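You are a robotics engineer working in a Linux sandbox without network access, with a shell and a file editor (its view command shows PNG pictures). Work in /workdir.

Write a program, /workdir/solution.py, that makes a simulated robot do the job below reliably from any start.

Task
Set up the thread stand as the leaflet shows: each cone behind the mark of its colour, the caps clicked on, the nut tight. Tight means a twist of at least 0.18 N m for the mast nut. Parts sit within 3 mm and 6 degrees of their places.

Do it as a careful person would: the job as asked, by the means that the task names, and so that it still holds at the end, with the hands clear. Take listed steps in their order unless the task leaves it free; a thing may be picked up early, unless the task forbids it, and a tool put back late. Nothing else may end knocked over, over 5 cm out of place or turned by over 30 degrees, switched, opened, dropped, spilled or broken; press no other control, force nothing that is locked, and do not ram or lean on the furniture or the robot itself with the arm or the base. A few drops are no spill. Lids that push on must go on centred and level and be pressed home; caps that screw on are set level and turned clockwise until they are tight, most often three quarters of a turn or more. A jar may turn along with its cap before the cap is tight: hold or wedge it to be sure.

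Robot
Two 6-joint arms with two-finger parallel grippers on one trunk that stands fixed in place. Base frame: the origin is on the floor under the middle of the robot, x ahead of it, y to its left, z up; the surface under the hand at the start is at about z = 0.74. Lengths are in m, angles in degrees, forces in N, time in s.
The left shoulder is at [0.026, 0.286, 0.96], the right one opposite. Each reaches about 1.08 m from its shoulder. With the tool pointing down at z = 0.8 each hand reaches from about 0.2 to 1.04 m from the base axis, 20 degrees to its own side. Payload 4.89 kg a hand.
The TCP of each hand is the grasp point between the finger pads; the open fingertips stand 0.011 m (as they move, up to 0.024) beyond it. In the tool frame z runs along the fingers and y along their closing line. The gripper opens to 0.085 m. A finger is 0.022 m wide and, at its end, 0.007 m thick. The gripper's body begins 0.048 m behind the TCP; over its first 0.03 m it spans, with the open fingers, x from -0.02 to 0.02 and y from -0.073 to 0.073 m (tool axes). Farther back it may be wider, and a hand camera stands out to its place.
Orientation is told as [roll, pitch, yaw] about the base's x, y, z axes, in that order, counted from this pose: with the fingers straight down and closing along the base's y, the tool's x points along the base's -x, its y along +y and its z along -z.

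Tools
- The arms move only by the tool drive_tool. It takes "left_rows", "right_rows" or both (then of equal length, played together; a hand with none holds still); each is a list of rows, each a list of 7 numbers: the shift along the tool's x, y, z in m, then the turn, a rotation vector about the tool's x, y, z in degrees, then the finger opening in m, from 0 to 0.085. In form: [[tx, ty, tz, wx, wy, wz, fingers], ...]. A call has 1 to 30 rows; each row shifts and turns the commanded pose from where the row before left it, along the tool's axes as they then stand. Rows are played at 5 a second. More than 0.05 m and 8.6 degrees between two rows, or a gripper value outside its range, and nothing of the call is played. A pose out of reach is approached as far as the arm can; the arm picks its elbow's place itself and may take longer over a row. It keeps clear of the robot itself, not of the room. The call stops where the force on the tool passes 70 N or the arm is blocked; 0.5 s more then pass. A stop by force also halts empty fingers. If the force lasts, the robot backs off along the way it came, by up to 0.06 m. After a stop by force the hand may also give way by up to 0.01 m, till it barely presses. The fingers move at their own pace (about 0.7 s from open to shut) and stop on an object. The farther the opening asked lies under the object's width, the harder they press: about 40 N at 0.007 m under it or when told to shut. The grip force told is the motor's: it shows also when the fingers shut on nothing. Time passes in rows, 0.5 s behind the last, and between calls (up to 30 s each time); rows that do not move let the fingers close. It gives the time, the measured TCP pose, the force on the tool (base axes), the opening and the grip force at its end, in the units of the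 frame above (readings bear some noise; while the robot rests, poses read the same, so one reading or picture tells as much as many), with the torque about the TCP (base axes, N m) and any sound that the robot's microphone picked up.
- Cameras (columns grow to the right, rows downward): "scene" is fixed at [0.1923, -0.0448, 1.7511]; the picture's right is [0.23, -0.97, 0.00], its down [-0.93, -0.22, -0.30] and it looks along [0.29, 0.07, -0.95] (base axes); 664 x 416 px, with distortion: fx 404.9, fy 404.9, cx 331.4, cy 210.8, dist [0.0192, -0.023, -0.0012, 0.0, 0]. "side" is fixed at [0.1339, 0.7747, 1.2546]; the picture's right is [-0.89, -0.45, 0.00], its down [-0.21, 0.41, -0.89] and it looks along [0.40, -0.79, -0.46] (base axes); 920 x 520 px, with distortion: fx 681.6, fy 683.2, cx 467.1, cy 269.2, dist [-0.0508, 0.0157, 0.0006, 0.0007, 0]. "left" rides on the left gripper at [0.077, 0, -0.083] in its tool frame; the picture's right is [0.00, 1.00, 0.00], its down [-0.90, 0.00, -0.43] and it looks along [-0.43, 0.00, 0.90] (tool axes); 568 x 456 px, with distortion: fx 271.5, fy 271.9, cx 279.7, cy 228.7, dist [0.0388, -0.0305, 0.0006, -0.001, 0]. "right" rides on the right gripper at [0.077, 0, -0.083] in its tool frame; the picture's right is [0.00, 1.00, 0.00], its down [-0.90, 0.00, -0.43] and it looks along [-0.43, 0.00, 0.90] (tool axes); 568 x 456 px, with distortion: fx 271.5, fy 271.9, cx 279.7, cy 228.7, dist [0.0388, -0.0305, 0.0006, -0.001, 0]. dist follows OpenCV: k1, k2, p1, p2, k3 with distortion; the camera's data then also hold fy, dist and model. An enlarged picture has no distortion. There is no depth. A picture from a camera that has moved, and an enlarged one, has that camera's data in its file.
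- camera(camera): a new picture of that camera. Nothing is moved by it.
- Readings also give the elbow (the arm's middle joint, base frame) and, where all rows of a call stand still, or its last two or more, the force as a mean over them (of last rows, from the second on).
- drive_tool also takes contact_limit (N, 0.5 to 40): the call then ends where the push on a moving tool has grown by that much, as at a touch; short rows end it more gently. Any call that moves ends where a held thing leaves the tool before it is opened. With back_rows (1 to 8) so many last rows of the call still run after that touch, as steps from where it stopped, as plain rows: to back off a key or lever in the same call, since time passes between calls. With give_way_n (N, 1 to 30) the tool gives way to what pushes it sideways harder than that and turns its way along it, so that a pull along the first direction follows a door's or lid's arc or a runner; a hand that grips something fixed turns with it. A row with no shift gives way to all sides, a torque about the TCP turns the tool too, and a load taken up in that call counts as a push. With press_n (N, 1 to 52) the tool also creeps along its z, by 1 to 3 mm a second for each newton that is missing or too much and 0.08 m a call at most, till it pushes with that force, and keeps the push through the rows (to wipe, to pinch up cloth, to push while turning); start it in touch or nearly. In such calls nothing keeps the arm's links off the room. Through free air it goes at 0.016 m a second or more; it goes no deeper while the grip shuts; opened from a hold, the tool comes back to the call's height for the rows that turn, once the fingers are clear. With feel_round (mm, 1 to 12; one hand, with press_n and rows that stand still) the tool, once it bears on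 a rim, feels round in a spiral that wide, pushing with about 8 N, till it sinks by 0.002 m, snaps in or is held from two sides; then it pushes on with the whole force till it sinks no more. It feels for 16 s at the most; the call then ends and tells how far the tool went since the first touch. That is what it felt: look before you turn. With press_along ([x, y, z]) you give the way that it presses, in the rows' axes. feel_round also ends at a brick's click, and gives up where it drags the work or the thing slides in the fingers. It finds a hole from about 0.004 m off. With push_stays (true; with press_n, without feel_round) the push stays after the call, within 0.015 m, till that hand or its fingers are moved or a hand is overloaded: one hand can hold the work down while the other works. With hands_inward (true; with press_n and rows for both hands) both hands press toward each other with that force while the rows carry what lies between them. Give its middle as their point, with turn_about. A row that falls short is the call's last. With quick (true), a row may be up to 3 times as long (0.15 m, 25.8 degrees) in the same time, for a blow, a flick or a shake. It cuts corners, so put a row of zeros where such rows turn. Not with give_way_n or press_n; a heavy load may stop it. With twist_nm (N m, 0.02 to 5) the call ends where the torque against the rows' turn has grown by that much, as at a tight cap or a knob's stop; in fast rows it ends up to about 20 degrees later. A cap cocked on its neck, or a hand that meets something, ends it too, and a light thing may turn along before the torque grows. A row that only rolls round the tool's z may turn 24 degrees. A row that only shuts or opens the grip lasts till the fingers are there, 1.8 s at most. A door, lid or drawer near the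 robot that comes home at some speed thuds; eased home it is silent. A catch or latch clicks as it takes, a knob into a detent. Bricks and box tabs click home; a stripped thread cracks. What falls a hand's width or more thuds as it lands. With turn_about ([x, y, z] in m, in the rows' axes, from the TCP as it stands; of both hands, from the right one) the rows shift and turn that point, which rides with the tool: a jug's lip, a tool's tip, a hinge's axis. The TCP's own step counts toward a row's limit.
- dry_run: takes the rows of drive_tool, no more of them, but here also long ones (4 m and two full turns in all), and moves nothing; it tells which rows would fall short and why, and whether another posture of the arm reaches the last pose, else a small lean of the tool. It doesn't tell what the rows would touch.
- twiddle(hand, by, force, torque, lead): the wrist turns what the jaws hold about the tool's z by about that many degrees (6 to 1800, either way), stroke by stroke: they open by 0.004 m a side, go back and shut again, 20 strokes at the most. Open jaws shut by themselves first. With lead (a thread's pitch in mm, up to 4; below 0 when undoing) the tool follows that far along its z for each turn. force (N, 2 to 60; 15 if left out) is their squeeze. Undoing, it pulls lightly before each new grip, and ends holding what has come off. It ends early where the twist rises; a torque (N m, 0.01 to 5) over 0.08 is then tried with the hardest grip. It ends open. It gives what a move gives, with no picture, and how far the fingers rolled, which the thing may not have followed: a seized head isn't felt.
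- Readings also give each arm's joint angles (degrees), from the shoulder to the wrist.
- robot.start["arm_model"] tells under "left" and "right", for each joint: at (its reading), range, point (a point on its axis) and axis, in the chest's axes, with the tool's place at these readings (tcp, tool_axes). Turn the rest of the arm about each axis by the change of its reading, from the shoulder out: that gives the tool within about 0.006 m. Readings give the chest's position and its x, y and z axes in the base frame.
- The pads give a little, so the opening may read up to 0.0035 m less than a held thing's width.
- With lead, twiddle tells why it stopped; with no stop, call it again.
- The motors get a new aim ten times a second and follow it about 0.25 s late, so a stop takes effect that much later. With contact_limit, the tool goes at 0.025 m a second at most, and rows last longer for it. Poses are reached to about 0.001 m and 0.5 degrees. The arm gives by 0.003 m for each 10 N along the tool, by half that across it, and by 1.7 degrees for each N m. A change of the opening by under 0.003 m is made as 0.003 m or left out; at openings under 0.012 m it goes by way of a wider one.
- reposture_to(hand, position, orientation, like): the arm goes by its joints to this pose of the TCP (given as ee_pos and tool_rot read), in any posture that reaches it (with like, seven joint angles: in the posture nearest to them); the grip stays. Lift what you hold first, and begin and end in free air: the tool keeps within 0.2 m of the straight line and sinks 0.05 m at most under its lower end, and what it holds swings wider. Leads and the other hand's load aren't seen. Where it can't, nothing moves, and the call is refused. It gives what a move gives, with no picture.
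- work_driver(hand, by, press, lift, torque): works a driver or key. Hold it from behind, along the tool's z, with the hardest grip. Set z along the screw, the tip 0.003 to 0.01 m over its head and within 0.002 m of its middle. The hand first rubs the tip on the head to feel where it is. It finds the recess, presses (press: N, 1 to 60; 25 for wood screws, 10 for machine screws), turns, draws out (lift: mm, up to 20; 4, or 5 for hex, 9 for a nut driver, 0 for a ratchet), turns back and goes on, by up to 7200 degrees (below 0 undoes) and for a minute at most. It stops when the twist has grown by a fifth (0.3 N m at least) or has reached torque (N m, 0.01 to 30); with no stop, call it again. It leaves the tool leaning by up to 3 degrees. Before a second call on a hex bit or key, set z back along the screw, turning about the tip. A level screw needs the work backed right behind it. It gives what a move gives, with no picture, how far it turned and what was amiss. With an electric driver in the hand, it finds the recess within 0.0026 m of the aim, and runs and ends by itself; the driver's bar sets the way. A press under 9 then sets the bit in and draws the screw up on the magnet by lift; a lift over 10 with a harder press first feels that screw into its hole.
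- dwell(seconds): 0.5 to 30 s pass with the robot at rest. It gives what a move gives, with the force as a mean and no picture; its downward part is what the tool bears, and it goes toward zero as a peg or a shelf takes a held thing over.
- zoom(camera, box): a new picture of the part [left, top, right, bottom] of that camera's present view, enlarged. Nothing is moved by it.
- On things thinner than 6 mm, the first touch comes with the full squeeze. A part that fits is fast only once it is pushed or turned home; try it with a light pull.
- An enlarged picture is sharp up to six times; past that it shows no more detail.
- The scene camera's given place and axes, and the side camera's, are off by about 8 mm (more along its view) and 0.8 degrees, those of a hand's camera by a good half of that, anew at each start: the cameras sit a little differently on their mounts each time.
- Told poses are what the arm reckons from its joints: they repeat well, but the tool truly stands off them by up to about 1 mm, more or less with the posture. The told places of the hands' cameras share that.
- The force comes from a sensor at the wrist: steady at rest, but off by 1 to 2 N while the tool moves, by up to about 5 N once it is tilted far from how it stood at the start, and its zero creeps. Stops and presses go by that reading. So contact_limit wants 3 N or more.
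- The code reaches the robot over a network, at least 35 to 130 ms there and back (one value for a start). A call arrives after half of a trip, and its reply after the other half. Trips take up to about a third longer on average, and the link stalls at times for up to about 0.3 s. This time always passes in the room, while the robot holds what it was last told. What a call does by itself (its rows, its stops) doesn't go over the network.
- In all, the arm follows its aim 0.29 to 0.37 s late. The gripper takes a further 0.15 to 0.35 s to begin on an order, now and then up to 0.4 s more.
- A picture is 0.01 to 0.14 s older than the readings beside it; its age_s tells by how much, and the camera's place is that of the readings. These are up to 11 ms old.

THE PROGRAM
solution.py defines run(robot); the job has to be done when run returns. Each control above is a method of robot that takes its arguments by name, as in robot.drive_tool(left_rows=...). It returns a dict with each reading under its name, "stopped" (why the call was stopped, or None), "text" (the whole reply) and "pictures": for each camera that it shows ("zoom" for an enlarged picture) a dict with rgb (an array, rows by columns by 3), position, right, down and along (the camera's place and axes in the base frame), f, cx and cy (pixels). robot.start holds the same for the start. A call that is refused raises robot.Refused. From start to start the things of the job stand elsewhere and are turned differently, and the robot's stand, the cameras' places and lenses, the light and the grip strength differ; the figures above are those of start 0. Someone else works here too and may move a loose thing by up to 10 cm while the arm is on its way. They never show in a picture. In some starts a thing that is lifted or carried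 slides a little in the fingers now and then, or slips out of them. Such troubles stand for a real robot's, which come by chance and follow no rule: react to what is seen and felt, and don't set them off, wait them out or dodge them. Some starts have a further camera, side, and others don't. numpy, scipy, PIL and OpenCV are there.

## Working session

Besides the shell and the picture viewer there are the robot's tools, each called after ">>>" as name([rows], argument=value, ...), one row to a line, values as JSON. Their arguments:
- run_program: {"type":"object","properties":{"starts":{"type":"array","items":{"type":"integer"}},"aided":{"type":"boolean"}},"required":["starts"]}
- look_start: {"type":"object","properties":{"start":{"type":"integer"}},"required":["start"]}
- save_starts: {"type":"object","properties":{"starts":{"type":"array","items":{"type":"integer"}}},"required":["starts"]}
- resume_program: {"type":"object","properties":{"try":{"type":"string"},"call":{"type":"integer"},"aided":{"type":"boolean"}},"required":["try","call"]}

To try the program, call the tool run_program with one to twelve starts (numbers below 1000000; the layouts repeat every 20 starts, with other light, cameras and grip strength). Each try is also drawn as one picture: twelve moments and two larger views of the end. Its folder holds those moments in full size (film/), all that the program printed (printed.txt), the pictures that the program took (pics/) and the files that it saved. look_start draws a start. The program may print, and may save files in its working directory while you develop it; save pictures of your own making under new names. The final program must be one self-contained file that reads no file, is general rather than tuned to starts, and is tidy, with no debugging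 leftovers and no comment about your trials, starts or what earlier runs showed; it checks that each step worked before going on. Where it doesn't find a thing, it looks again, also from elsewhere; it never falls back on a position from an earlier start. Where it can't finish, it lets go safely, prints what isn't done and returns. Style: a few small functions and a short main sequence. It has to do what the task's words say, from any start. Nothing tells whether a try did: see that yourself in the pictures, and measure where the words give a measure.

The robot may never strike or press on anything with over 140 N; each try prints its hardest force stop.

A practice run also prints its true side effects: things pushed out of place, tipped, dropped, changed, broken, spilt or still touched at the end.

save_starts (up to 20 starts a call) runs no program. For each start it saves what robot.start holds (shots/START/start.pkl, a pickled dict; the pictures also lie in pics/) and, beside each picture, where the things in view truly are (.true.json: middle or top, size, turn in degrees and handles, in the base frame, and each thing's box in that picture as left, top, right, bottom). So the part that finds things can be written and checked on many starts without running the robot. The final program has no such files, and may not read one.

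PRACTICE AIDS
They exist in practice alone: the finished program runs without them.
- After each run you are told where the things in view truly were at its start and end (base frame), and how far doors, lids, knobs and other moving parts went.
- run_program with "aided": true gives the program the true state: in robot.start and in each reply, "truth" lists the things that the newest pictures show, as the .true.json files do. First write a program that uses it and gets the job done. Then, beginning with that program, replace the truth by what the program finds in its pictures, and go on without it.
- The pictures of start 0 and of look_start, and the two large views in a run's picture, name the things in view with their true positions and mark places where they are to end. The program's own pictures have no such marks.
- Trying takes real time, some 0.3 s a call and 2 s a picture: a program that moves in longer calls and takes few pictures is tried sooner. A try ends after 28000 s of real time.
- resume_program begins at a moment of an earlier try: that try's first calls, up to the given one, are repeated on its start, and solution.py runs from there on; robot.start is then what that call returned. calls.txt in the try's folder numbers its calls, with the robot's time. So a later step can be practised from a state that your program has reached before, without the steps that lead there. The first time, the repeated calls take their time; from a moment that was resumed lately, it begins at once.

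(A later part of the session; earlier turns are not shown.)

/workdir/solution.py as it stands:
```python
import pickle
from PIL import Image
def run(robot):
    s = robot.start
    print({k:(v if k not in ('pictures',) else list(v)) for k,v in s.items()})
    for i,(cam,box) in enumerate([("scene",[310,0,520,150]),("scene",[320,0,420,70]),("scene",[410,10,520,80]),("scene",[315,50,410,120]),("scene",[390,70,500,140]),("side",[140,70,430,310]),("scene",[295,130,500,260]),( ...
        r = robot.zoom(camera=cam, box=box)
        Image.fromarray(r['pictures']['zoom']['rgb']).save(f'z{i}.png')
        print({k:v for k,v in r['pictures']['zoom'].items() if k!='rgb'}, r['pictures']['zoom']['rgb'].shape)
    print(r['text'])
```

```bash
cd /workdir; mkdir -p dev; cat > dev/lib0.py <<'EOF'
import pickle, time
import numpy as np
from PIL import Image
from scipy.spatial.transform import Rotation as Rot
R0=np.diag([-1.,1,-1])
def rot(roll=0,pitch=0,yaw=0): return Rot.from_euler('xyz',[roll,pitch,yaw],degrees=True).as_matrix()@R0
def yawtilt(yaw,tilt=0): return Rot.from_euler('z',yaw,degrees=True).as_matrix()@Rot.from_euler('y',tilt,degrees=True).as_matrix()@R0
class Bot:
    def __init__(s,robot):
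        s.r=robot; s.last=robot.start; s.grip={h:min(.085,s.last[h+'_finger_gap']) for h in('left','right')}; s.n=0
    def pose(s,h): return np.array(s.last[h+'_ee_pos']),rot(*s.last[h+'_tool_rot'])
    def rows(s,h,way,step=.045,turn=8):
        p,R=s.pose(h); out=[]
        for q,Q,g in way:
            q=np.array(q,float); w=Rot.from_matrix(R.T@Q).as_rotvec(degrees=True)
            n=max(1,int(np.ceil(max(np.linalg.norm(q-p)/step,np.linalg.norm(w)/turn))))
            d=(q-p)/n; dR=Rot.from_rotvec(w/n,degrees=True).as_matrix()
            for i in range(n):
                out.append([*(R.T@d),*(w/n),g]); R=R@dR
            p=q
        return [[float(v) for v in r] for r in out]
    def go(s,h,p,R=None,g=None,step=.045,**kw):
        if R is None:R=s.pose(h)[1]
        if g is not None:s.grip[h]=g
        rows=s.rows(h,[(p,R,s.grip[h])],step)
        for i in range(0,len(rows),30):
            t=time.time()
            s.last=s.r.drive_tool(**{h+'_rows':rows[i:i+30]},**kw)
            s.show(h,f'go {np.round(p,4)} {time.time()-t:.1f}s')
            if s.last['stopped']:break
        return s.last
    def show(s,h,tag=''):
        L=s.last
        print(tag,'t',L['time'],L[h+'_ee_pos'],L[h+'_tool_rot'],'F',L[h+'_force'],'T',L[h+'_ft_torque'],'gap',L[h+'_finger_gap'],L[h+'_grip_force'],'stop',L['stopped'],list(L['pictures']))
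    def pic(s,cam,box=None,name=None):
        t=time.time()
        r=s.r.camera(camera=cam) if box is None else s.r.zoom(camera=cam,box=[int(b) for b in box])
        P=r['pictures'][cam if box is None else 'zoom']
        name=name or f'p{s.n:03d}'; s.n+=1
        Image.fromarray(P['rgb']).save(name+'.png'); pickle.dump((P,{k:v for k,v in s.last.items() if k!='pictures'}),open(name+'.pkl','wb'))
        print('pic',name,f'{time.time()-t:.1f}s',[k for k in r if k not in('pictures',)][:6])
        return P
    def zoom_at(s,h,X,size,name=None):
        p,R=s.pose(h); c=p+R@[.077,0,-.083]; a=R@[-.43,0,.903]; d=R@[-.903,0,-.43]; r=R@[0,1,0]
        v=np.array(X)-c; z=v@a; u=279.7+271.5*(v@r)/z; w=228.7+271.9*(v@d)/z; hw=max(271.5*size/z/2,47); hh=hw*.8
        return s.pic(h,[max(0,u-hw),max(0,w-hh),min(568,u+hw),min(456,w+hh)],name)
EOF
cat > dev/e1.py <<'EOF'
def run(robot):
    b=Bot(robot); h='right'
    b.go('left',[.5,.35,1.05])
    print(b.last['text'])
    b.go(h,[.72,-.05,1.05],yawtilt(0,-10))
    b.pic(h,name='leaf')
    for i,box in enumerate([[130,100,290,230],[280,100,440,230],[130,200,290,330],[280,200,440,330]]): b.pic(h,box,f'leaf{i}')
    b.go(h,[.62,-.28,1.0],yawtilt(0,0))
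    b.go(h,[.66,-.28,.93],yawtilt(0,0))
    b.pic(h,name='rack')
    b.zoom_at(h,[.659,-.25,.846],.05,'foot_top')
    b.zoom_at(h,[.663,-.31,.85],.05,'rod_top')
    b.zoom_at(h,[.66,-.28,.77],.13,'rack_z')
    b.go(h,[.62,-.04,.93],yawtilt(0,0))
    b.pic(h,name='base')
    b.zoom_at(h,[.62,-.043,.77],.05,'socket')
    b.zoom_at(h,[.62,-.0,.86],.05,'pin')
    b.go(h,[.76,-.068,.95],yawtilt(0,0))
    b.zoom_at(h,[.71,-.068,.75],.06,'barhole')
    b.go(h,[.45,-.20,.95],yawtilt(0,0))
    b.go(h,[.47,-.20,.82],yawtilt(0,0))
    b.pic(h,name='near')
    b.zoom_at(h,[.42,-.277,.745],.07,'cushion')
    b.zoom_at(h,[.432,-.094,.76],.07,'holder')
    b.go(h,[.47,-.28,.90],yawtilt(0,0))
    b.go(h,[.50,-.30,.87],yawtilt(0,-45))
    b.pic(h,name='sidev')
    b.zoom_at(h,[.66,-.28,.80],.17,'rack_side')
    b.zoom_at(h,[.663,-.31,.84],.05,'rod_side')
    b.zoom_at(h,[.659,-.25,.83],.05,'foot_side')
    b.zoom_at(h,[.71,-.28,.75],.05,'nut_side')
EOF
cat dev/lib0.py dev/e1.py > solution.py
```

```text
(no output)
```

>>> run_program(starts=[0], aided=true)

```text
start 0: the program ran to its end; ended at 23 s after 31 calls; force stops 0; side effects: none; picture: runs/003_start0/film.png
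truly, at the start (base frame, m): thread stand base middle [0.608, -0.043, 0.801], turned -88.0 degrees; cone cushion middle [0.439, 0.239, 0.744], turned -77.0 degrees; cone holder middle [0.432, -0.094, 0.758], turned 77.0 degrees; thread cone middle [0.718, 0.184, 0.782], turned 179.0 degrees; cone cushion middle [0.42, -0.277, 0.744], turned -156.0 degrees; cone holder middle [0.65, 0.431, 0.758], turned -27.0 degrees; thread cone middle [0.631, 0.182, 0.782], turned -88.0 degrees; cone cushion middle [0.506, 0.142, 0.744], turned 145.0 degrees; cone holder middle [0.549, 0.336, 0.758], turned -59.0 degrees; thread cone middle [0.839, 0.259, 0.782], turned -104.0 degrees; cone cushion middle [0.49, 0.055, 0.744], turned 93.0 degrees; cone holder middle [0.54, 0.241, 0.758], turned 50.0 degrees; thread cone middle [0.636, 0.28, 0.782], turned -71.0 degrees; mast foot middle [0.659, -0.25, 0.795], turned -86.0 degrees; mast rod middle [0.663, -0.31, 0.802], turned -86.0 degrees; thread guide bar middle [0.71, -0.068, 0.745], turned 99.0 degrees
truly, at the end (base frame, m): thread stand base middle [0.608, -0.043, 0.801], turned -88.0 degrees; cone cushion middle [0.439, 0.239, 0.744], turned -77.0 degrees; cone holder middle [0.432, -0.094, 0.758], turned 77.0 degrees; thread cone middle [0.718, 0.184, 0.782], turned 179.0 degrees; cone cushion middle [0.42, -0.277, 0.744], turned -156.0 degrees; cone holder middle [0.65, 0.431, 0.758], turned -27.0 degrees; thread cone middle [0.631, 0.182, 0.782], turned -88.0 degrees; cone cushion middle [0.506, 0.142, 0.744], turned 145.0 degrees; cone holder middle [0.549, 0.336, 0.758], turned -59.0 degrees; thread cone middle [0.839, 0.259, 0.782], turned -104.0 degrees; cone cushion middle [0.49, 0.055, 0.744], turned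 93.0 degrees; cone holder middle [0.54, 0.241, 0.758], turned 50.0 degrees; thread cone middle [0.636, 0.28, 0.782], turned -71.0 degrees; mast foot middle [0.659, -0.25, 0.795], turned -86.0 degrees; mast rod middle [0.663, -0.31, 0.802], turned -86.0 degrees; thread guide bar middle [0.71, -0.068, 0.745], turned 99.0 degrees
.1 [0.6208, -0.2814, 1.0006] [-0.2, -0.3, 0.1] F [0.3, 0.2, -0.4] T [-0.04, 0.06, -0.02] gap 0.0851 0.0 stop None []
go [ 0.66 -0.28  0.93] 0.7s t 8.2 [0.6604, -0.2789, 0.9297] [0.3, 0.4, 0.2] F [-0.2, -0.3, 0.2] T [0.03, -0.05, 0.01] gap 0.0851 0.1 stop None []
pic rack 1.4s ['stopped', 'text', 'taken', 'truth']
pic foot_top 1.4s ['stopped', 'text', '5.98 times; it has an f, cx and cy of its own', 'truth']
pic rod_top 1.2s ['stopped', 'text', '6.05 times; it has an f, cx and cy of its own', 'truth']
pic rack_z 1.2s ['stopped', 'text', '4.07 times; it has an f, cx and cy of its own', 'truth']
go [ 0.62 -0.04  0.93] 0.8s t 11.3 [0.6206, -0.0401, 0.9286] [-0.2, -0.3, 0.2] F [-0.5, -0.1, -0.2] T [0.04, -0.06, -0.01] gap 0.0851 0.0 stop None []
pic base 1.4s ['stopped', 'text', 'taken', 'truth']
pic socket 1.1s ['stopped', 'text', '6.05 times; it has an f, cx and cy of its own', 'truth']
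pic pin 1.4s ['stopped', 'text', '5.98 times; it has an f, cx and cy of its own', 'truth']
go [ 0.76  -0.068  0.95 ] 0.7s t 13.7 [0.7598, -0.0694, 0.9503] [0.0, 0.0, -0.3] F [-0.1, 0.2, -0.1] T [-0.04, -0.02, 0.0] gap 0.0851 0.1 stop None []
pic barhole 1.4s ['stopped', 'text', '6.06 times; it has an f, cx and cy of its own', 'truth']
go [ 0.45 -0.2   0.95] 1.0s t 16.6 [0.4499, -0.1996, 0.9504] [0.1, -0.1, 0.2] F [-0.3, 0.2, -0.2] T [-0.02, -0.06, 0.0] gap 0.0851 0.1 stop None []
go [ 0.47 -0.2   0.82] 0.5s t 17.9 [0.47, -0.2001, 0.8201] [0.0, 0.3, -0.3] F [-0.1, -0.3, 0.2] T [0.06, -0.02, 0.0] gap 0.0851 0.0 stop None []
pic near 1.4s ['stopped', 'text', 'taken', 'truth']
pic cushion 1.4s ['stopped', 'text', '4.66 times; it has an f, cx and cy of its own', 'truth']
pic holder 1.3s ['stopped', 'text', '4.37 times; it has an f, cx and cy of its own', 'truth']
go [ 0.47 -0.28  0.9 ] 0.7s t 20.1 [0.4696, -0.2803, 0.8999] [-0.2, -0.3, 0.2] F [-0.5, -0.2, 0.1] T [0.03, -0.06, 0.0] gap 0.0851 0.1 stop None []
go [ 0.5  -0.3   0.87] 1.1s t 22.1 [0.4997, -0.2997, 0.87] [0.1, -44.9, -0.1] F [1.3, -0.9, 0.7] T [0.05, 0.18, 0.1] gap 0.0851 0.0 stop None []
pic sidev 1.5s ['stopped', 'text', 'taken', 'truth']
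pic rack_side 1.1s ['stopped', 'text', '3.48 times; it has an f, cx and cy of its own', 'truth']
pic rod_side 1.1s ['stopped', 'text', '6.06 times; it has an f, cx and cy of its own', 'truth']
pic foot_side 1.0s ['stopped', 'text', '6.07 times; it has an f, cx and cy of its own', 'truth']
pic nut_side 1.0s ['stopped', 'text', '6.05 times; it has an f, cx and cy of its own', 'truth']
```

```bash
cd /workdir; cat > tmp/mg.py <<'EOF'
import sys,numpy as np
from PIL import Image, ImageDraw
out,cols,scale=sys.argv[1],int(sys.argv[2]),float(sys.argv[3])
fs=sys.argv[4:]
ims=[Image.open(f).convert('RGB') for f in fs]
ims=[i.resize((int(i.width*scale),int(i.height*scale)),Image.LANCZOS) for i in ims]
W=max(i.width for i in ims);H=max(i.height for i in ims)
M=Image.new('RGB',(W*cols,H*((len(ims)+cols-1)//cols)))
for j,(i,f) in enumerate(zip(ims,fs)):
    ImageDraw.Draw(i).text((3,3),f.split('/')[-1][:-4],fill=(255,0,255))
    M.paste(i,((j%cols)*W,(j//cols)*H))
M.save(out)
EOF
cd runs/003_start0; head -40 printed.txt | cut -c1-220; python3 ../../tmp/mg.py ../../tmp/a.png 3 0.9 foot_top.png rod_top.png rack_z.png socket.png pin.png barhole.png cushion.png holder.png near.png; python3 ../../tmp/mg.py ../../tmp/b.png 3 0.9 leaf.png leaf2.png leaf3.png rack_side.png rod_side.png foot_side.png nut_side.png base.png sidev.png
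```

```text
go [0.5  0.35 1.05] 0.8s t 1.8 [0.4996, 0.35, 1.0496] [-0.2, -0.2, 0.0] F [-0.1, 0.2, 0.3] T [-0.02, -0.03, 0.0] gap 0.0851 0.1 stop None []
time: 1.8
left_ee_pos: [0.4996, 0.35, 1.0496]
left_tool_rot: [-0.2, -0.2, 0.0]
left_force: [-0.1, 0.2, 0.3]
left_ft_torque: [-0.02, -0.03, 0.0]
left_finger_gap: 0.0851
left_grip_force: 0.1
left_joint angles: [-8.6, -7.8, 0.0, 111.1, 103.3, 89.7, -8.6]
left_elbow: [0.0041, 0.4039, 1.3812]
right_ee_pos: [0.6082, -0.2633, 0.9812]
right_tool_rot: [0.0, 0.0, 0.0]
right_force: [-0.2, 0.0, -0.4]
right_ft_torque: [0.01, -0.03, -0.01]
right_finger_gap: 0.0851
right_grip_force: 0.1
right_joint angles: [2.3, 12.6, 0.0, 100.1, 112.7, 90.0, 2.3]
right_elbow: [0.1521, -0.409, 1.3751]
left joints allow a turn about the tool's z of: [160.0, -180.0]
chest position: [-0.0001, -0.0001, 0.9599]
chest axes: [[1.0, 0.0001, 0.0], [-0.0001, 1.0, 0.0], [0.0, 0.0, 1.0]]
go [ 0.72 -0.05  1.05] 0.8s t 3.8 [0.7197, -0.0501, 1.0496] [0.1, -9.8, -0.2] F [0.1, -0.5, 0.1] T [0.06, 0.01, -0.01] gap 0.0851 0.1 stop None []
pic leaf 1.3s ['stopped', 'text', 'taken', 'truth']
pic leaf0 1.4s ['stopped', 'text', '3.51 times; it has an f, cx and cy of its own', 'truth']
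pic leaf1 1.1s ['stopped', 'text', '3.51 times; it has an f, cx and cy of its own', 'truth']
pic leaf2 1.1s ['stopped', 'text', '3.51 times; it has an f, cx and cy of its own', 'truth']
pic leaf3 1.2s ['stopped', 'text', '3.51 times; it has an f, cx and cy of its own', 'truth']
go [ 0.62 -0.28  1.  ] 0.9s t 7.1 [0.6208, -0.2814, 1.0006] [-0.2, -0.3, 0.1] F [0.3, 0.2, -0.4] T [-0.04, 0.06, -0.02] gap 0.0851 0.0 stop None []
go [ 0.66 -0.28  0.93] 0.7s t 8.2 [0.6604, -0.2789, 0.9297] [0.3, 0.4, 0.2] F [-0.2, -0.3, 0.2] T [0.03, -0.05, 0.01] gap 0.0851 0.1 stop None []
pic rack 1.4s ['stopped', 'text', 'taken', 'truth']
pic foot_top 1.4s ['stopped', 'text', '5.98 times; it has an f, cx and cy of its own', 'truth']
pic rod_top 1.2s ['stopped', 'text', '6.05 times; it has an f, cx and cy of its own', 'truth']
pic rack_z 1.2s ['stopped', 'text', '4.07 times; it has an f, cx and cy of its own', 'truth']
go [ 0.62 -0.04  0.93] 0.8s t 11.3 [0.6206, -0.0401, 0.9286] [-0.2, -0.3, 0.2] F [-0.5, -0.1, -0.2] T [0.04, -0.06, -0.01] gap 0.0851 0.0 stop None []
pic base 1.4s ['stopped', 'text', 'taken', 'truth']
pic socket 1.1s ['stopped', 'text', '6.05 times; it has an f, cx and cy of its own', 'truth']
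pic pin 1.4s ['stopped', 'text', '5.98 times; it has an f, cx and cy of its own', 'truth']
go [ 0.76  -0.068  0.95 ] 0.7s t 13.7 [0.7598, -0.0694, 0.9503] [0.0, 0.0, -0.3] F [-0.1, 0.2, -0.1] T [-0.04, -0.02, 0.0] gap 0.0851 0.1 stop None []
pic barhole 1.4s ['stopped', 'text', '6.06 times; it has an f, cx and cy of its own', 'truth']
go [ 0.45 -0.2   0.95] 1.0s t 16.6 [0.4499, -0.1996, 0.9504] [0.1, -0.1, 0.2] F [-0.3, 0.2, -0.2] T [-0.02, -0.06, 0.0] gap 0.0851 0.1 stop None []
```

View /workdir/tmp/a.png

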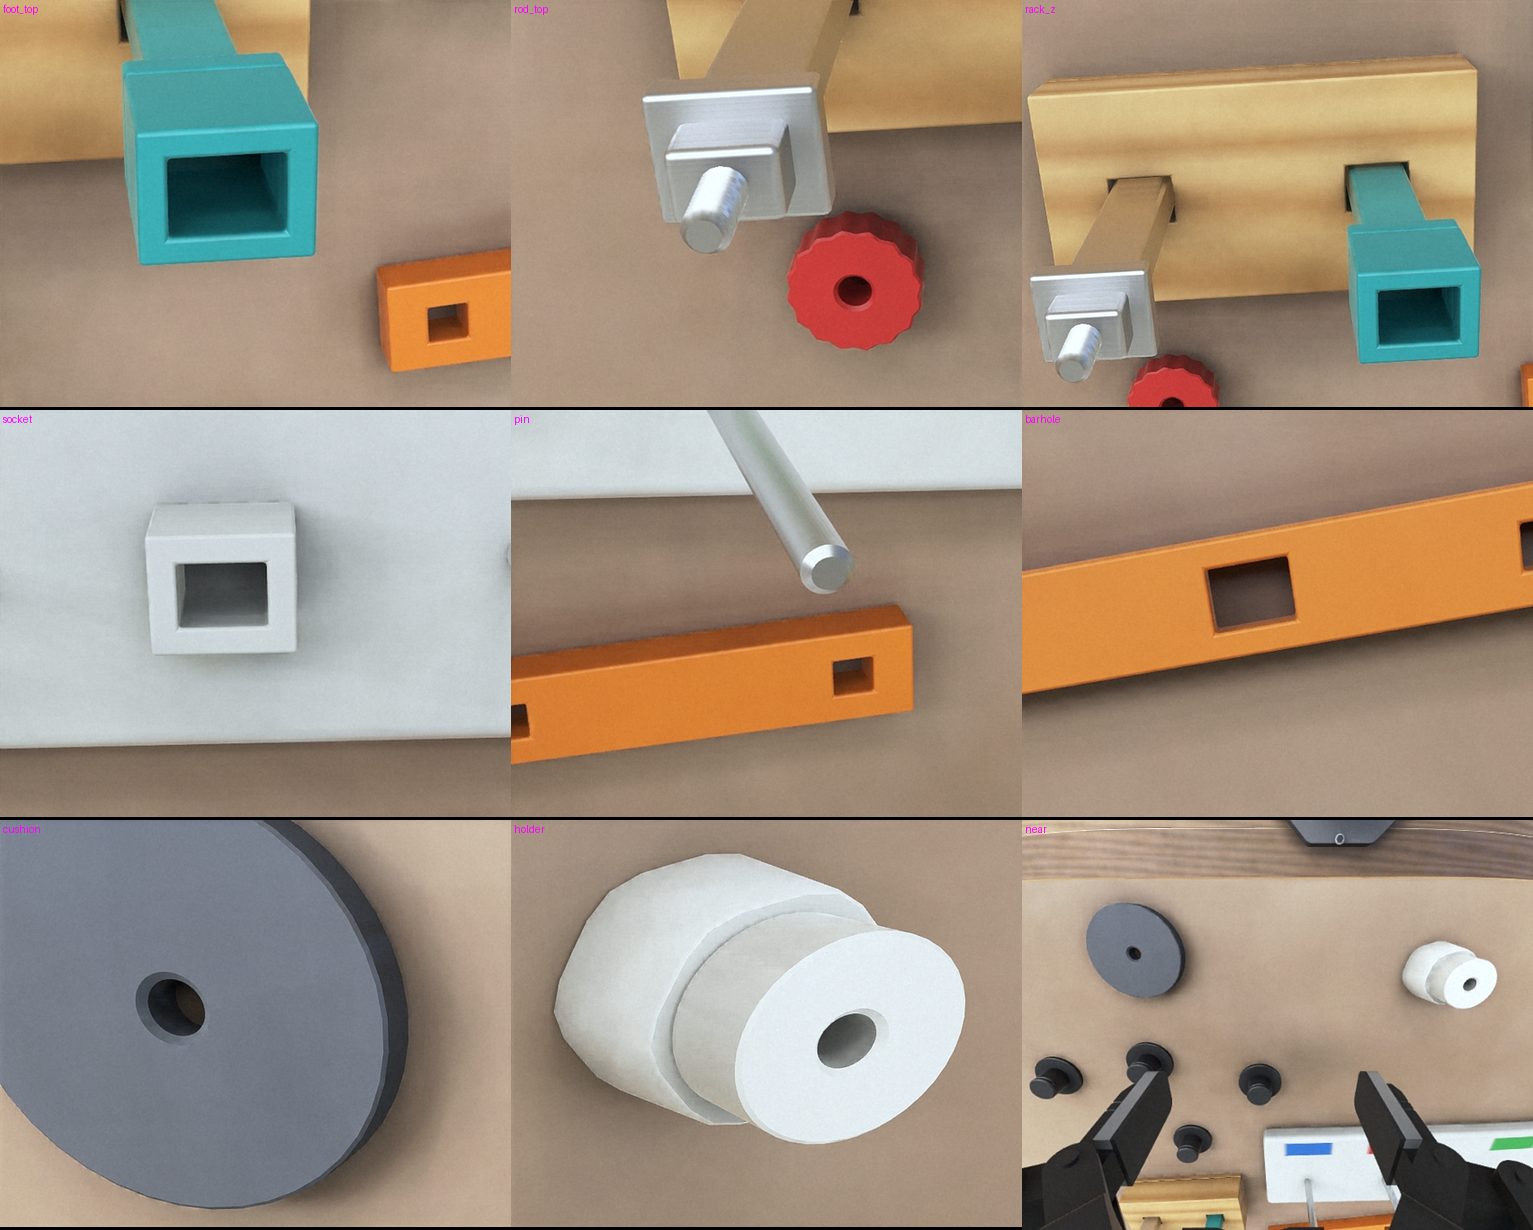

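View /workdir/tmp/b.png

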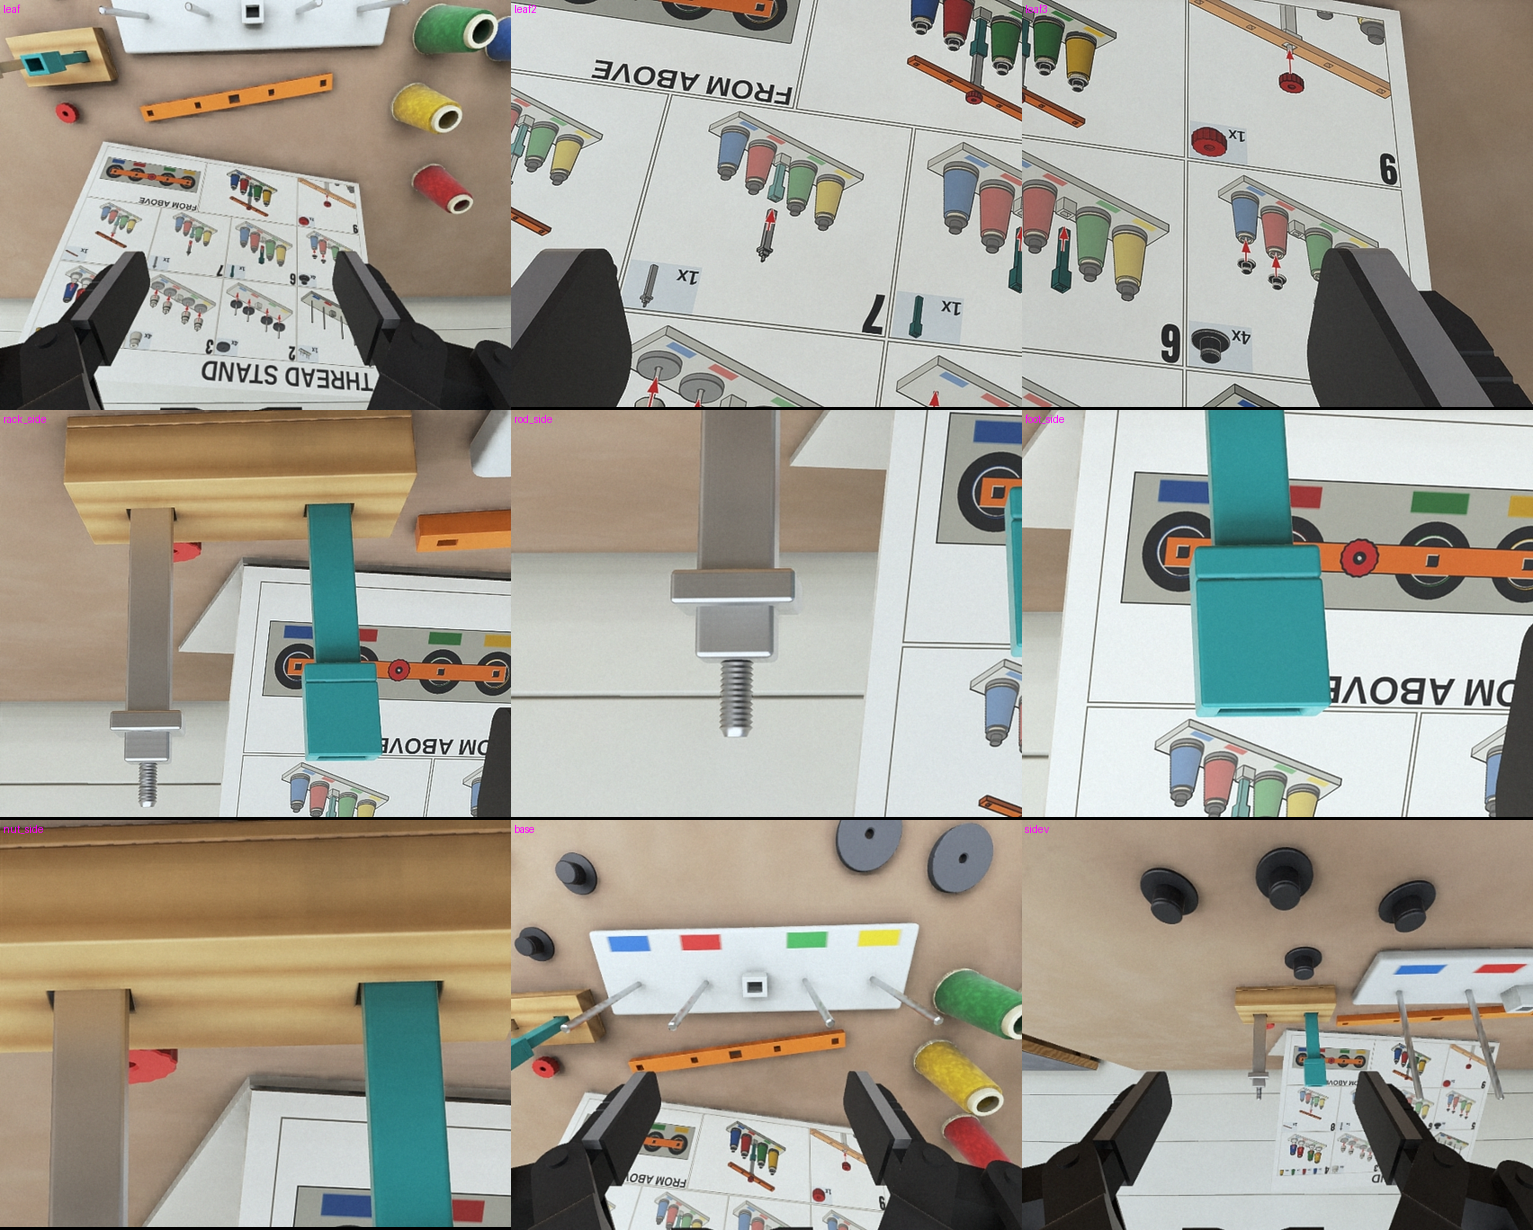

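```bash
cd /workdir; cat > dev/e2.py <<'EOF'
def run(robot):
    b=Bot(robot); h='right'
    b.go('left',[.45,.45,1.1])
    b.go(h,[.55,-.1,1.0])
    for i in range(3):
        b.last=robot.drive_tool(right_rows=[[0,0,0,0,0,0,.085]]); b.show(h,'zero')
    b.last=robot.dwell(seconds=1); b.show(h,'dwell')
    for i in range(4): b.go(h,[.55,-.1,1.0],rot())
    for i in range(6):
        b.last=robot.drive_tool(right_rows=[[0.0002,0,0,0,0,0,.085]]); b.show(h,'x+.2')
    for i in range(6):
        b.last=robot.drive_tool(right_rows=[[0,0.0005,0,0,0,0,.085]]); b.show(h,'y+.5')
    for i in range(3):
        b.last=robot.drive_tool(right_rows=[[0,0,0.01,0,0,0,.085]]); b.show(h,'z+10')
    for i in range(3):
        b.last=robot.drive_tool(right_rows=[[0,0,-0.001,0,0,0,.085]]*10); b.show(h,'z-10')
    for i in range(2):
        b.last=robot.drive_tool(right_rows=[[0,0,0.002,0,0,0,.085]]*10,contact_limit=4); b.show(h,'z+20 cl')
    B=np.array([.608,-.043,.752])
    k=0
    for yaw,tilt,dz in [(0,0,.22),(-90,0,.22),(-45,20,.22),(45,-20,.25),(90,0,.22),(0,25,.3),(0,0,.16),(90,15,.16),(-90,15,.16)]:
        R=yawtilt(yaw,tilt)
        a=R@[-.30,0,.95]; c=B-a*(dz+.083)/abs(a[2]); p=c-R@[.077,0,-.083]
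        b.go(h,p,R); b.pic(h,name=f'cal{k}')
        b.zoom_at(h,B+[0,.085,.02],.2,f'calz{k}'); k+=1
    # gripper seen by the other hand
    b.go(h,[.5,-.2,1.1],yawtilt(0))
    b.go('left',[.5,.15,1.10],yawtilt(-90,-60))
    for yaw in(0,90):
        for g in (.085,.055,.025,0):
            b.go(h,[.5,-.2,1.1],yawtilt(yaw),g); b.last=robot.dwell(seconds=1); b.show(h)
            b.zoom_at('left',[.5,-.2,1.18],.34,f'grip{yaw}_{int(g*1000)}')
            pickle.dump({k:v for k,v in b.last.items() if k!='pictures'},open(f'grip{yaw}_{int(g*1000)}.st','wb'))
            if yaw==90:b.pic(h,name=f'own{int(g*1000)}')
EOF
cat dev/lib0.py dev/e2.py > solution.py
```

```text
(no output)
```

>>> run_program(starts=[0])

```text
start 0: the program ran to its end; ended at 107 s after 87 calls; force stops 0; side effects: none; picture: runs/004_start0/film.png
truly, at the start (base frame, m): thread stand base middle [0.608, -0.043, 0.801], turned -88.0 degrees; cone cushion middle [0.439, 0.239, 0.744], turned -77.0 degrees; cone holder middle [0.432, -0.094, 0.758], turned 77.0 degrees; thread cone middle [0.718, 0.184, 0.782], turned 179.0 degrees; cone cushion middle [0.42, -0.277, 0.744], turned -156.0 degrees; cone holder middle [0.65, 0.431, 0.758], turned -27.0 degrees; thread cone middle [0.631, 0.182, 0.782], turned -88.0 degrees; cone cushion middle [0.506, 0.142, 0.744], turned 145.0 degrees; cone holder middle [0.549, 0.336, 0.758], turned -59.0 degrees; thread cone middle [0.839, 0.259, 0.782], turned -104.0 degrees; cone cushion middle [0.49, 0.055, 0.744], turned 93.0 degrees; cone holder middle [0.54, 0.241, 0.758], turned 50.0 degrees; thread cone middle [0.636, 0.28, 0.782], turned -71.0 degrees; mast foot middle [0.659, -0.25, 0.795], turned -86.0 degrees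; mast rod middle [0.663, -0.31, 0.802], turned -86.0 degrees; thread guide bar middle [0.71, -0.068, 0.745], turned 99.0 degrees
truly, at the end (base frame, m): thread stand base middle [0.608, -0.043, 0.801], turned -88.0 degrees; cone cushion middle [0.439, 0.239, 0.744], turned -77.0 degrees; cone holder middle [0.432, -0.094, 0.758], turned 77.0 degrees; thread cone middle [0.718, 0.184, 0.782], turned 179.0 degrees; cone cushion middle [0.42, -0.277, 0.744], turned -156.0 degrees; cone holder middle [0.65, 0.431, 0.758], turned -27.0 degrees; thread cone middle [0.631, 0.182, 0.782], turned -88.0 degrees; cone cushion middle [0.506, 0.142, 0.744], turned 145.0 degrees; cone holder middle [0.549, 0.336, 0.758], turned -59.0 degrees; thread cone middle [0.839, 0.259, 0.782], turned -104.0 degrees; cone cushion middle [0.49, 0.055, 0.744], turned 93.0 degrees; cone holder middle [0.54, 0.241, 0.758], turned 50.0 degrees; thread cone middle [0.636, 0.28, 0.782], turned -71.0 degrees; mast foot middle [0.659, -0.25, 0.795], turned -86.0 degrees; mast rod middle [0.663, -0.31, 0.802], turned -86.0 degrees; thread guide bar middle [0.71, -0.068, 0.745], turned 99.0 degrees
e []
 t 83.5 [0.5003, -0.2006, 1.1009] [0.0, -0.1, 0.1] F [-0.6, -0.2, -0.1] T [0.03, -0.07, -0.01] gap 0.0552 0.0 stop None []
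pic grip0_55 1.1s ['stopped', 'text', '2.78 times; it has an f, cx and cy of its own']
go [ 0.5 -0.2  1.1] 0.7s t 85.4 [0.5001, -0.1995, 1.0997] [-0.1, 0.4, 0.1] F [-0.6, -0.2, 0.2] T [0.03, -0.09, 0.0] gap 0.0252 0.2 stop None []
 t 87.0 [0.5001, -0.1995, 1.0997] [-0.1, 0.4, 0.1] F [-0.2, -0.1, 0.4] T [0.01, -0.03, 0.0] gap 0.0252 0.0 stop None []
pic grip0_25 0.9s ['stopped', 'text', '2.78 times; it has an f, cx and cy of its own']
go [ 0.5 -0.2  1.1] 0.8s t 88.9 [0.4992, -0.1998, 1.0998] [0.0, -0.1, 0.1] F [0.0, -0.3, 0.1] T [0.05, -0.01, 0.01] gap 0.0 30.4 stop None []
 t 90.5 [0.4992, -0.1998, 1.0997] [0.0, -0.1, 0.1] F [-0.1, -0.2, 0.3] T [0.04, -0.02, 0.0] gap 0.0 29.9 stop None []
pic grip0_0 0.9s ['stopped', 'text', '2.78 times; it has an f, cx and cy of its own']
go [ 0.5 -0.2  1.1] 1.4s t 93.9 [0.5002, -0.2003, 1.0999] [0.1, -0.1, 89.8] F [-0.4, -0.2, 0.2] T [0.03, -0.05, 0.0] gap 0.0848 0.0 stop None []
 t 95.5 [0.5002, -0.2003, 1.0999] [0.1, -0.1, 89.7] F [-0.3, -0.1, 0.3] T [0.01, -0.04, 0.0] gap 0.0848 0.0 stop None []
pic grip90_85 0.9s ['stopped', 'text', '2.78 times; it has an f, cx and cy of its own']
pic own85 0.9s ['stopped', 'text', 'taken']
go [ 0.5 -0.2  1.1] 0.7s t 97.6 [0.5002, -0.2003, 1.0999] [0.1, -0.1, 89.7] F [-0.3, 0.0, 0.3] T [0.0, -0.03, -0.01] gap 0.0549 0.1 stop None []
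 t 99.2 [0.5002, -0.2003, 1.0999] [0.1, -0.1, 89.7] F [-0.2, 0.0, 0.3] T [-0.01, -0.03, 0.0] gap 0.0549 0.0 stop None []
pic grip90_55 1.2s ['stopped', 'text', '2.78 times; it has an f, cx and cy of its own']
pic own55 0.9s ['stopped', 'text', 'taken']
go [ 0.5 -0.2  1.1] 0.8s t 101.4 [0.5002, -0.2002, 1.0998] [0.0, 0.4, 90.3] F [-0.3, -0.3, 0.2] T [0.05, -0.05, 0.0] gap 0.0249 0.1 stop None []
 t 103.0 [0.5002, -0.2002, 1.0999] [0.0, 0.4, 90.3] F [0.0, -0.4, 0.0] T [0.05, -0.02, 0.0] gap 0.0249 0.0 stop None []
pic grip90_25 0.9s ['stopped', 'text', '2.78 times; it has an f, cx and cy of its own']
pic own25 0.9s ['stopped', 'text', 'taken']
go [ 0.5 -0.2  1.1] 0.8s t 105.1 [0.5003, -0.2001, 1.1005] [0.1, -0.1, 90.3] F [0.0, -0.2, -0.2] T [0.03, 0.0, -0.01] gap 0.0 31.7 stop None []
 t 106.7 [0.5003, -0.2001, 1.1005] [0.1, -0.1, 90.3] F [-0.2, 0.0, 0.1] T [0.01, -0.02, -0.01] gap 0.0 31.9 stop None []
pic grip90_0 0.9s ['stopped', 'text', '2.78 times; it has an f, cx and cy of its own']
pic own0 0.9s ['stopped', 'text', 'taken']
```

```bash
cd /workdir/runs/004_start0; head -48 printed.txt | grep -v ^pic| sed 's/ F .*//' | cut -c1-120; python3 ../../tmp/mg.py ../../tmp/a.png 3 0.8 grip0_85.png grip0_55.png grip0_0.png grip90_85.png grip90_25.png own25.png calz0.png cal1.png calz7.png
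```

```text
go [0.45 0.45 1.1 ] 0.9s t 2.2 [0.4499, 0.4494, 1.0998] [-0.2, -0.2, 0.0]
go [ 0.55 -0.1   1.  ] 0.7s t 3.9 [0.5501, -0.0998, 0.9999] [-0.1, 0.0, 0.0]
zero t 4.8 [0.5503, -0.1003, 1.0] [0.0, 0.0, 0.0]
zero t 5.8 [0.5503, -0.1003, 1.0] [0.0, 0.0, 0.0]
zero t 6.8 [0.5503, -0.1003, 1.0] [0.0, 0.0, 0.0]
dwell t 8.3 [0.5503, -0.1003, 1.0] [0.0, 0.0, 0.0]
go [ 0.55 -0.1   1.  ] 0.4s t 9.3 [0.5503, -0.1003, 1.0] [0.0, 0.0, 0.0]
go [ 0.55 -0.1   1.  ] 0.4s t 10.3 [0.5497, -0.0993, 1.0003] [0.0, 0.0, 0.0]
go [ 0.55 -0.1   1.  ] 0.4s t 11.2 [0.5502, -0.1004, 1.0003] [0.0, 0.0, 0.0]
go [ 0.55 -0.1   1.  ] 0.7s t 12.2 [0.55, -0.1003, 0.9993] [0.0, 0.0, 0.0]
x+.2 t 13.2 [0.55, -0.1003, 0.9993] [0.0, 0.0, 0.0]
x+.2 t 14.1 [0.549, -0.1005, 0.9992] [0.0, 0.0, 0.0]
x+.2 t 15.1 [0.5491, -0.1005, 0.9992] [0.0, 0.0, 0.0]
x+.2 t 16.0 [0.5491, -0.1005, 0.9992] [0.0, 0.0, 0.0]
x+.2 t 17.0 [0.5486, -0.0995, 0.9991] [0.0, 0.0, 0.0]
x+.2 t 18.0 [0.5486, -0.0995, 0.9991] [0.0, 0.0, 0.0]
y+.5 t 18.9 [0.5486, -0.0995, 0.9991] [0.0, 0.0, 0.0]
y+.5 t 19.9 [0.5488, -0.0986, 0.9991] [0.0, 0.0, 0.0]
y+.5 t 20.9 [0.5488, -0.0986, 0.9991] [0.0, 0.0, 0.0]
y+.5 t 21.8 [0.5488, -0.0986, 0.9991] [0.0, 0.0, 0.0]
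y+.5 t 22.8 [0.5483, -0.0977, 0.9992] [0.0, 0.0, 0.0]
y+.5 t 23.7 [0.5483, -0.0977, 0.9992] [0.0, 0.0, 0.0]
z+10 t 24.7 [0.5482, -0.0967, 0.9894] [0.0, 0.0, 0.0]
z+10 t 25.6 [0.5483, -0.0965, 0.9798] [0.0, 0.0, 0.0]
z+10 t 26.6 [0.548, -0.0967, 0.9697] [0.0, 0.0, 0.0]
z-10 t 29.4 [0.5484, -0.0965, 0.9797] [0.0, 0.0, 0.0]
z-10 t 32.1 [0.548, -0.0965, 0.9895] [0.0, 0.0, 0.0]
z-10 t 34.9 [0.5486, -0.097, 0.9997] [0.0, 0.0, 0.0]
z+20 cl t 37.7 [0.5487, -0.0969, 0.9795] [0.0, 0.0, 0.0]
z+20 cl t 40.4 [0.5486, -0.0969, 0.9594] [0.0, 0.0, 0.0]
go [ 0.5893 -0.043   0.972 ] 0.8s t 41.6 [0.5894, -0.0427, 0.9716] [-0.1, 0.1, 0.0]
go [ 0.608  -0.0243  0.972 ] 1.3s t 45.3 [0.6081, -0.0246, 0.972] [0.3, 0.0, -89.9]
go [ 0.6483 -0.0833  0.9507] 1.0s t 48.0 [0.648, -0.0832, 0.9506] [0.0, 20.6, -45.1]
go [ 0.4984 -0.1526  1.0333] 1.4s t 51.9 [0.4976, -0.1526, 1.0335] [-0.4, -20.2, 45.1]
go [ 0.608  -0.0617  0.972 ] 1.0s t 54.8 [0.6077, -0.0612, 0.9707] [0.2, 0.1, 90.1]
go [ 0.693  -0.043   1.0272] 1.3s t 58.5 [0.6926, -0.0434, 1.0278] [-0.2, 25.1, -0.2]
```

View /workdir/tmp/a.png

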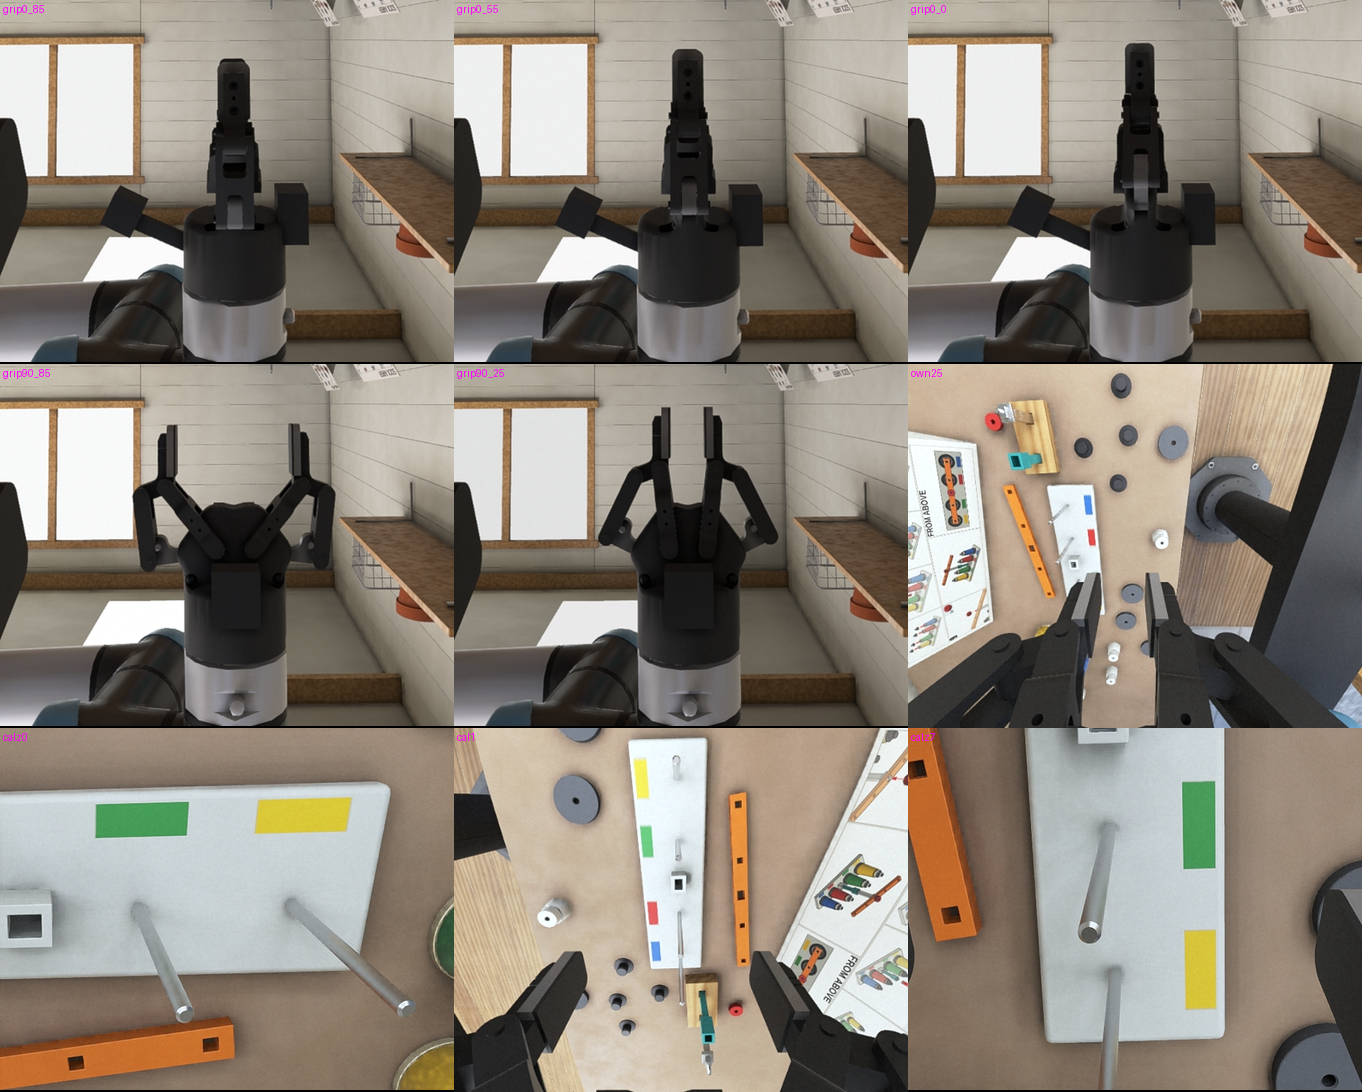

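```bash
cd /workdir; cat > dev/v0.py <<'EOF'
import pickle, numpy as np, cv2
from scipy.optimize import least_squares
from scipy.spatial.transform import Rotation as Rot
def frame(p=(0,0,0),w=(0,0,0)):
    T=np.eye(4);T[:3,:3]=Rot.from_rotvec(w).as_matrix();T[:3,3]=p;return T
def app(T,X): return np.asarray(X)@T[:3,:3].T+T[:3,3]
class View:
    def __init__(s,P,fix=np.eye(4)):
        s.rgb=P['rgb'];s.f=np.array([P['f'],P.get('fy',P['f'])]);s.c=np.array([P['cx'],P['cy']]);s.d=np.array(P.get('dist',[0]*5),float)
        s.T0=np.eye(4);s.T0[:3,:3]=Rot.from_matrix(np.array([P['right'],P['down'],P['along']]).T).as_matrix();s.T0[:3,3]=P['position'];s.T=s.T0@fix
    def project(s,X,T=None):
        T=s.T if T is None else T
        Y=(np.asarray(X)-T[:3,3])@T[:3,:3];x=Y[...,0]/Y[...,2];y=Y[...,1]/Y[...,2];r=x*x+y*y;k1,k2,p1,p2,_=s.d
        g=1+k1*r+k2*r*r
        return np.stack([x*g+2*p1*x*y+p2*(r+2*x*x),y*g+p1*(r+2*y*y)+2*p2*x*y],-1)*s.f+s.c
    def ray(s,uv):
        K=np.array([[s.f[0],0,s.c[0]],[0,s.f[1],s.c[1]],[0,0,1]])
        n=cv2.undistortPoints(np.asarray(uv,float).reshape(-1,1,2),K,s.d).reshape(-1,2)
        return np.c_[n,np.ones(len(n))]@s.T[:3,:3].T
    def hit(s,uv,z):
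        d=s.ray(uv);return s.T[:3,3]+d*((z-s.T[2,3])/d[:,2:])
    def top(s,F,hx,hy,res):
        X,Y=np.meshgrid(np.arange(-hx,hx,res),np.arange(hy,-hy,-res))
        uv=s.project(app(F,np.stack([X,Y,0*X],-1))).astype(np.float32)
        return cv2.remap(s.rgb,uv[...,0],uv[...,1],cv2.INTER_CUBIC)
def load(f,fix=np.eye(4)):
    P,L=pickle.load(open(f,'rb'));v=View(P,fix);v.L=L;return v
def seg(a,b,n): 
    t=(np.arange(n)+1)/(n+1);a=np.array(a,float);b=np.array(b,float);return a+np.outer(t,b-a),np.tile((b-a)/np.linalg.norm(b-a),(n,1))
def rect(cx,cy,lx,ly,z,n=8):
    c=[(cx+i*lx/2,cy+j*ly/2,z) for i,j in((-1,-1),(1,-1),(1,1),(-1,1))]
    return cat([seg(c[i],c[(i+1)%4],n) for i in range(4)])
def ring(cx,cy,r,z,n=32):
    a=np.arange(n)*2*np.pi/n;return np.c_[cx+r*np.cos(a),cy+r*np.sin(a),z+0*a],np.c_[-np.sin(a),np.cos(a),0*a]
def cat(L): return np.vstack([l[0] for l in L]),np.vstack([l[1] for l in L])
def search(img,uv,nr,reach):
    t=np.arange(-reach-1,reach+1.01,.5);pts=(uv[:,None]+nr[:,None]*t[None,:,None]).astype(np.float32)
    pr=cv2.remap(img,pts[...,0],pts[...,1],cv2.INTER_LINEAR,borderMode=cv2.BORDER_REPLICATE)
    g=np.linalg.norm(pr[:,2:]-pr[:,:-2],axis=2);t=t[1:-1]
    k=np.argmax((g*np.exp(-.5*(t/reach)**2))[:,1:-1],1)+1;i=np.arange(len(uv))
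    a,b,c=g[i,k-1],g[i,k],g[i,k+1];off=t[k]+.5*np.clip(.5*(a-c)/np.minimum(a-2*b+c,-1e-6),-1,1)
    ok=(b>4)&(b>=a)&(b>=c)&(uv>3).all(1)&(uv<np.array(img.shape[1::-1])-4).all(1)
    return off,ok
EOF
cat > tmp/c1.py <<'EOF'
import sys;sys.path.insert(0,'dev')
from v0 import *
from PIL import Image
v=load('runs/004_start0/cal6.pkl')
F=frame([.608,-.043,.752],[0,0,np.radians(-88)])
im=v.top(F,.17,.06,.00025)
for x in range(0,im.shape[1],40): im[::4,x]=0
for y in range(0,im.shape[0],40): im[y,::4]=0
Image.fromarray(im).save('tmp/a.png')
EOF
python3 tmp/c1.py
```

```text
(no output)
```

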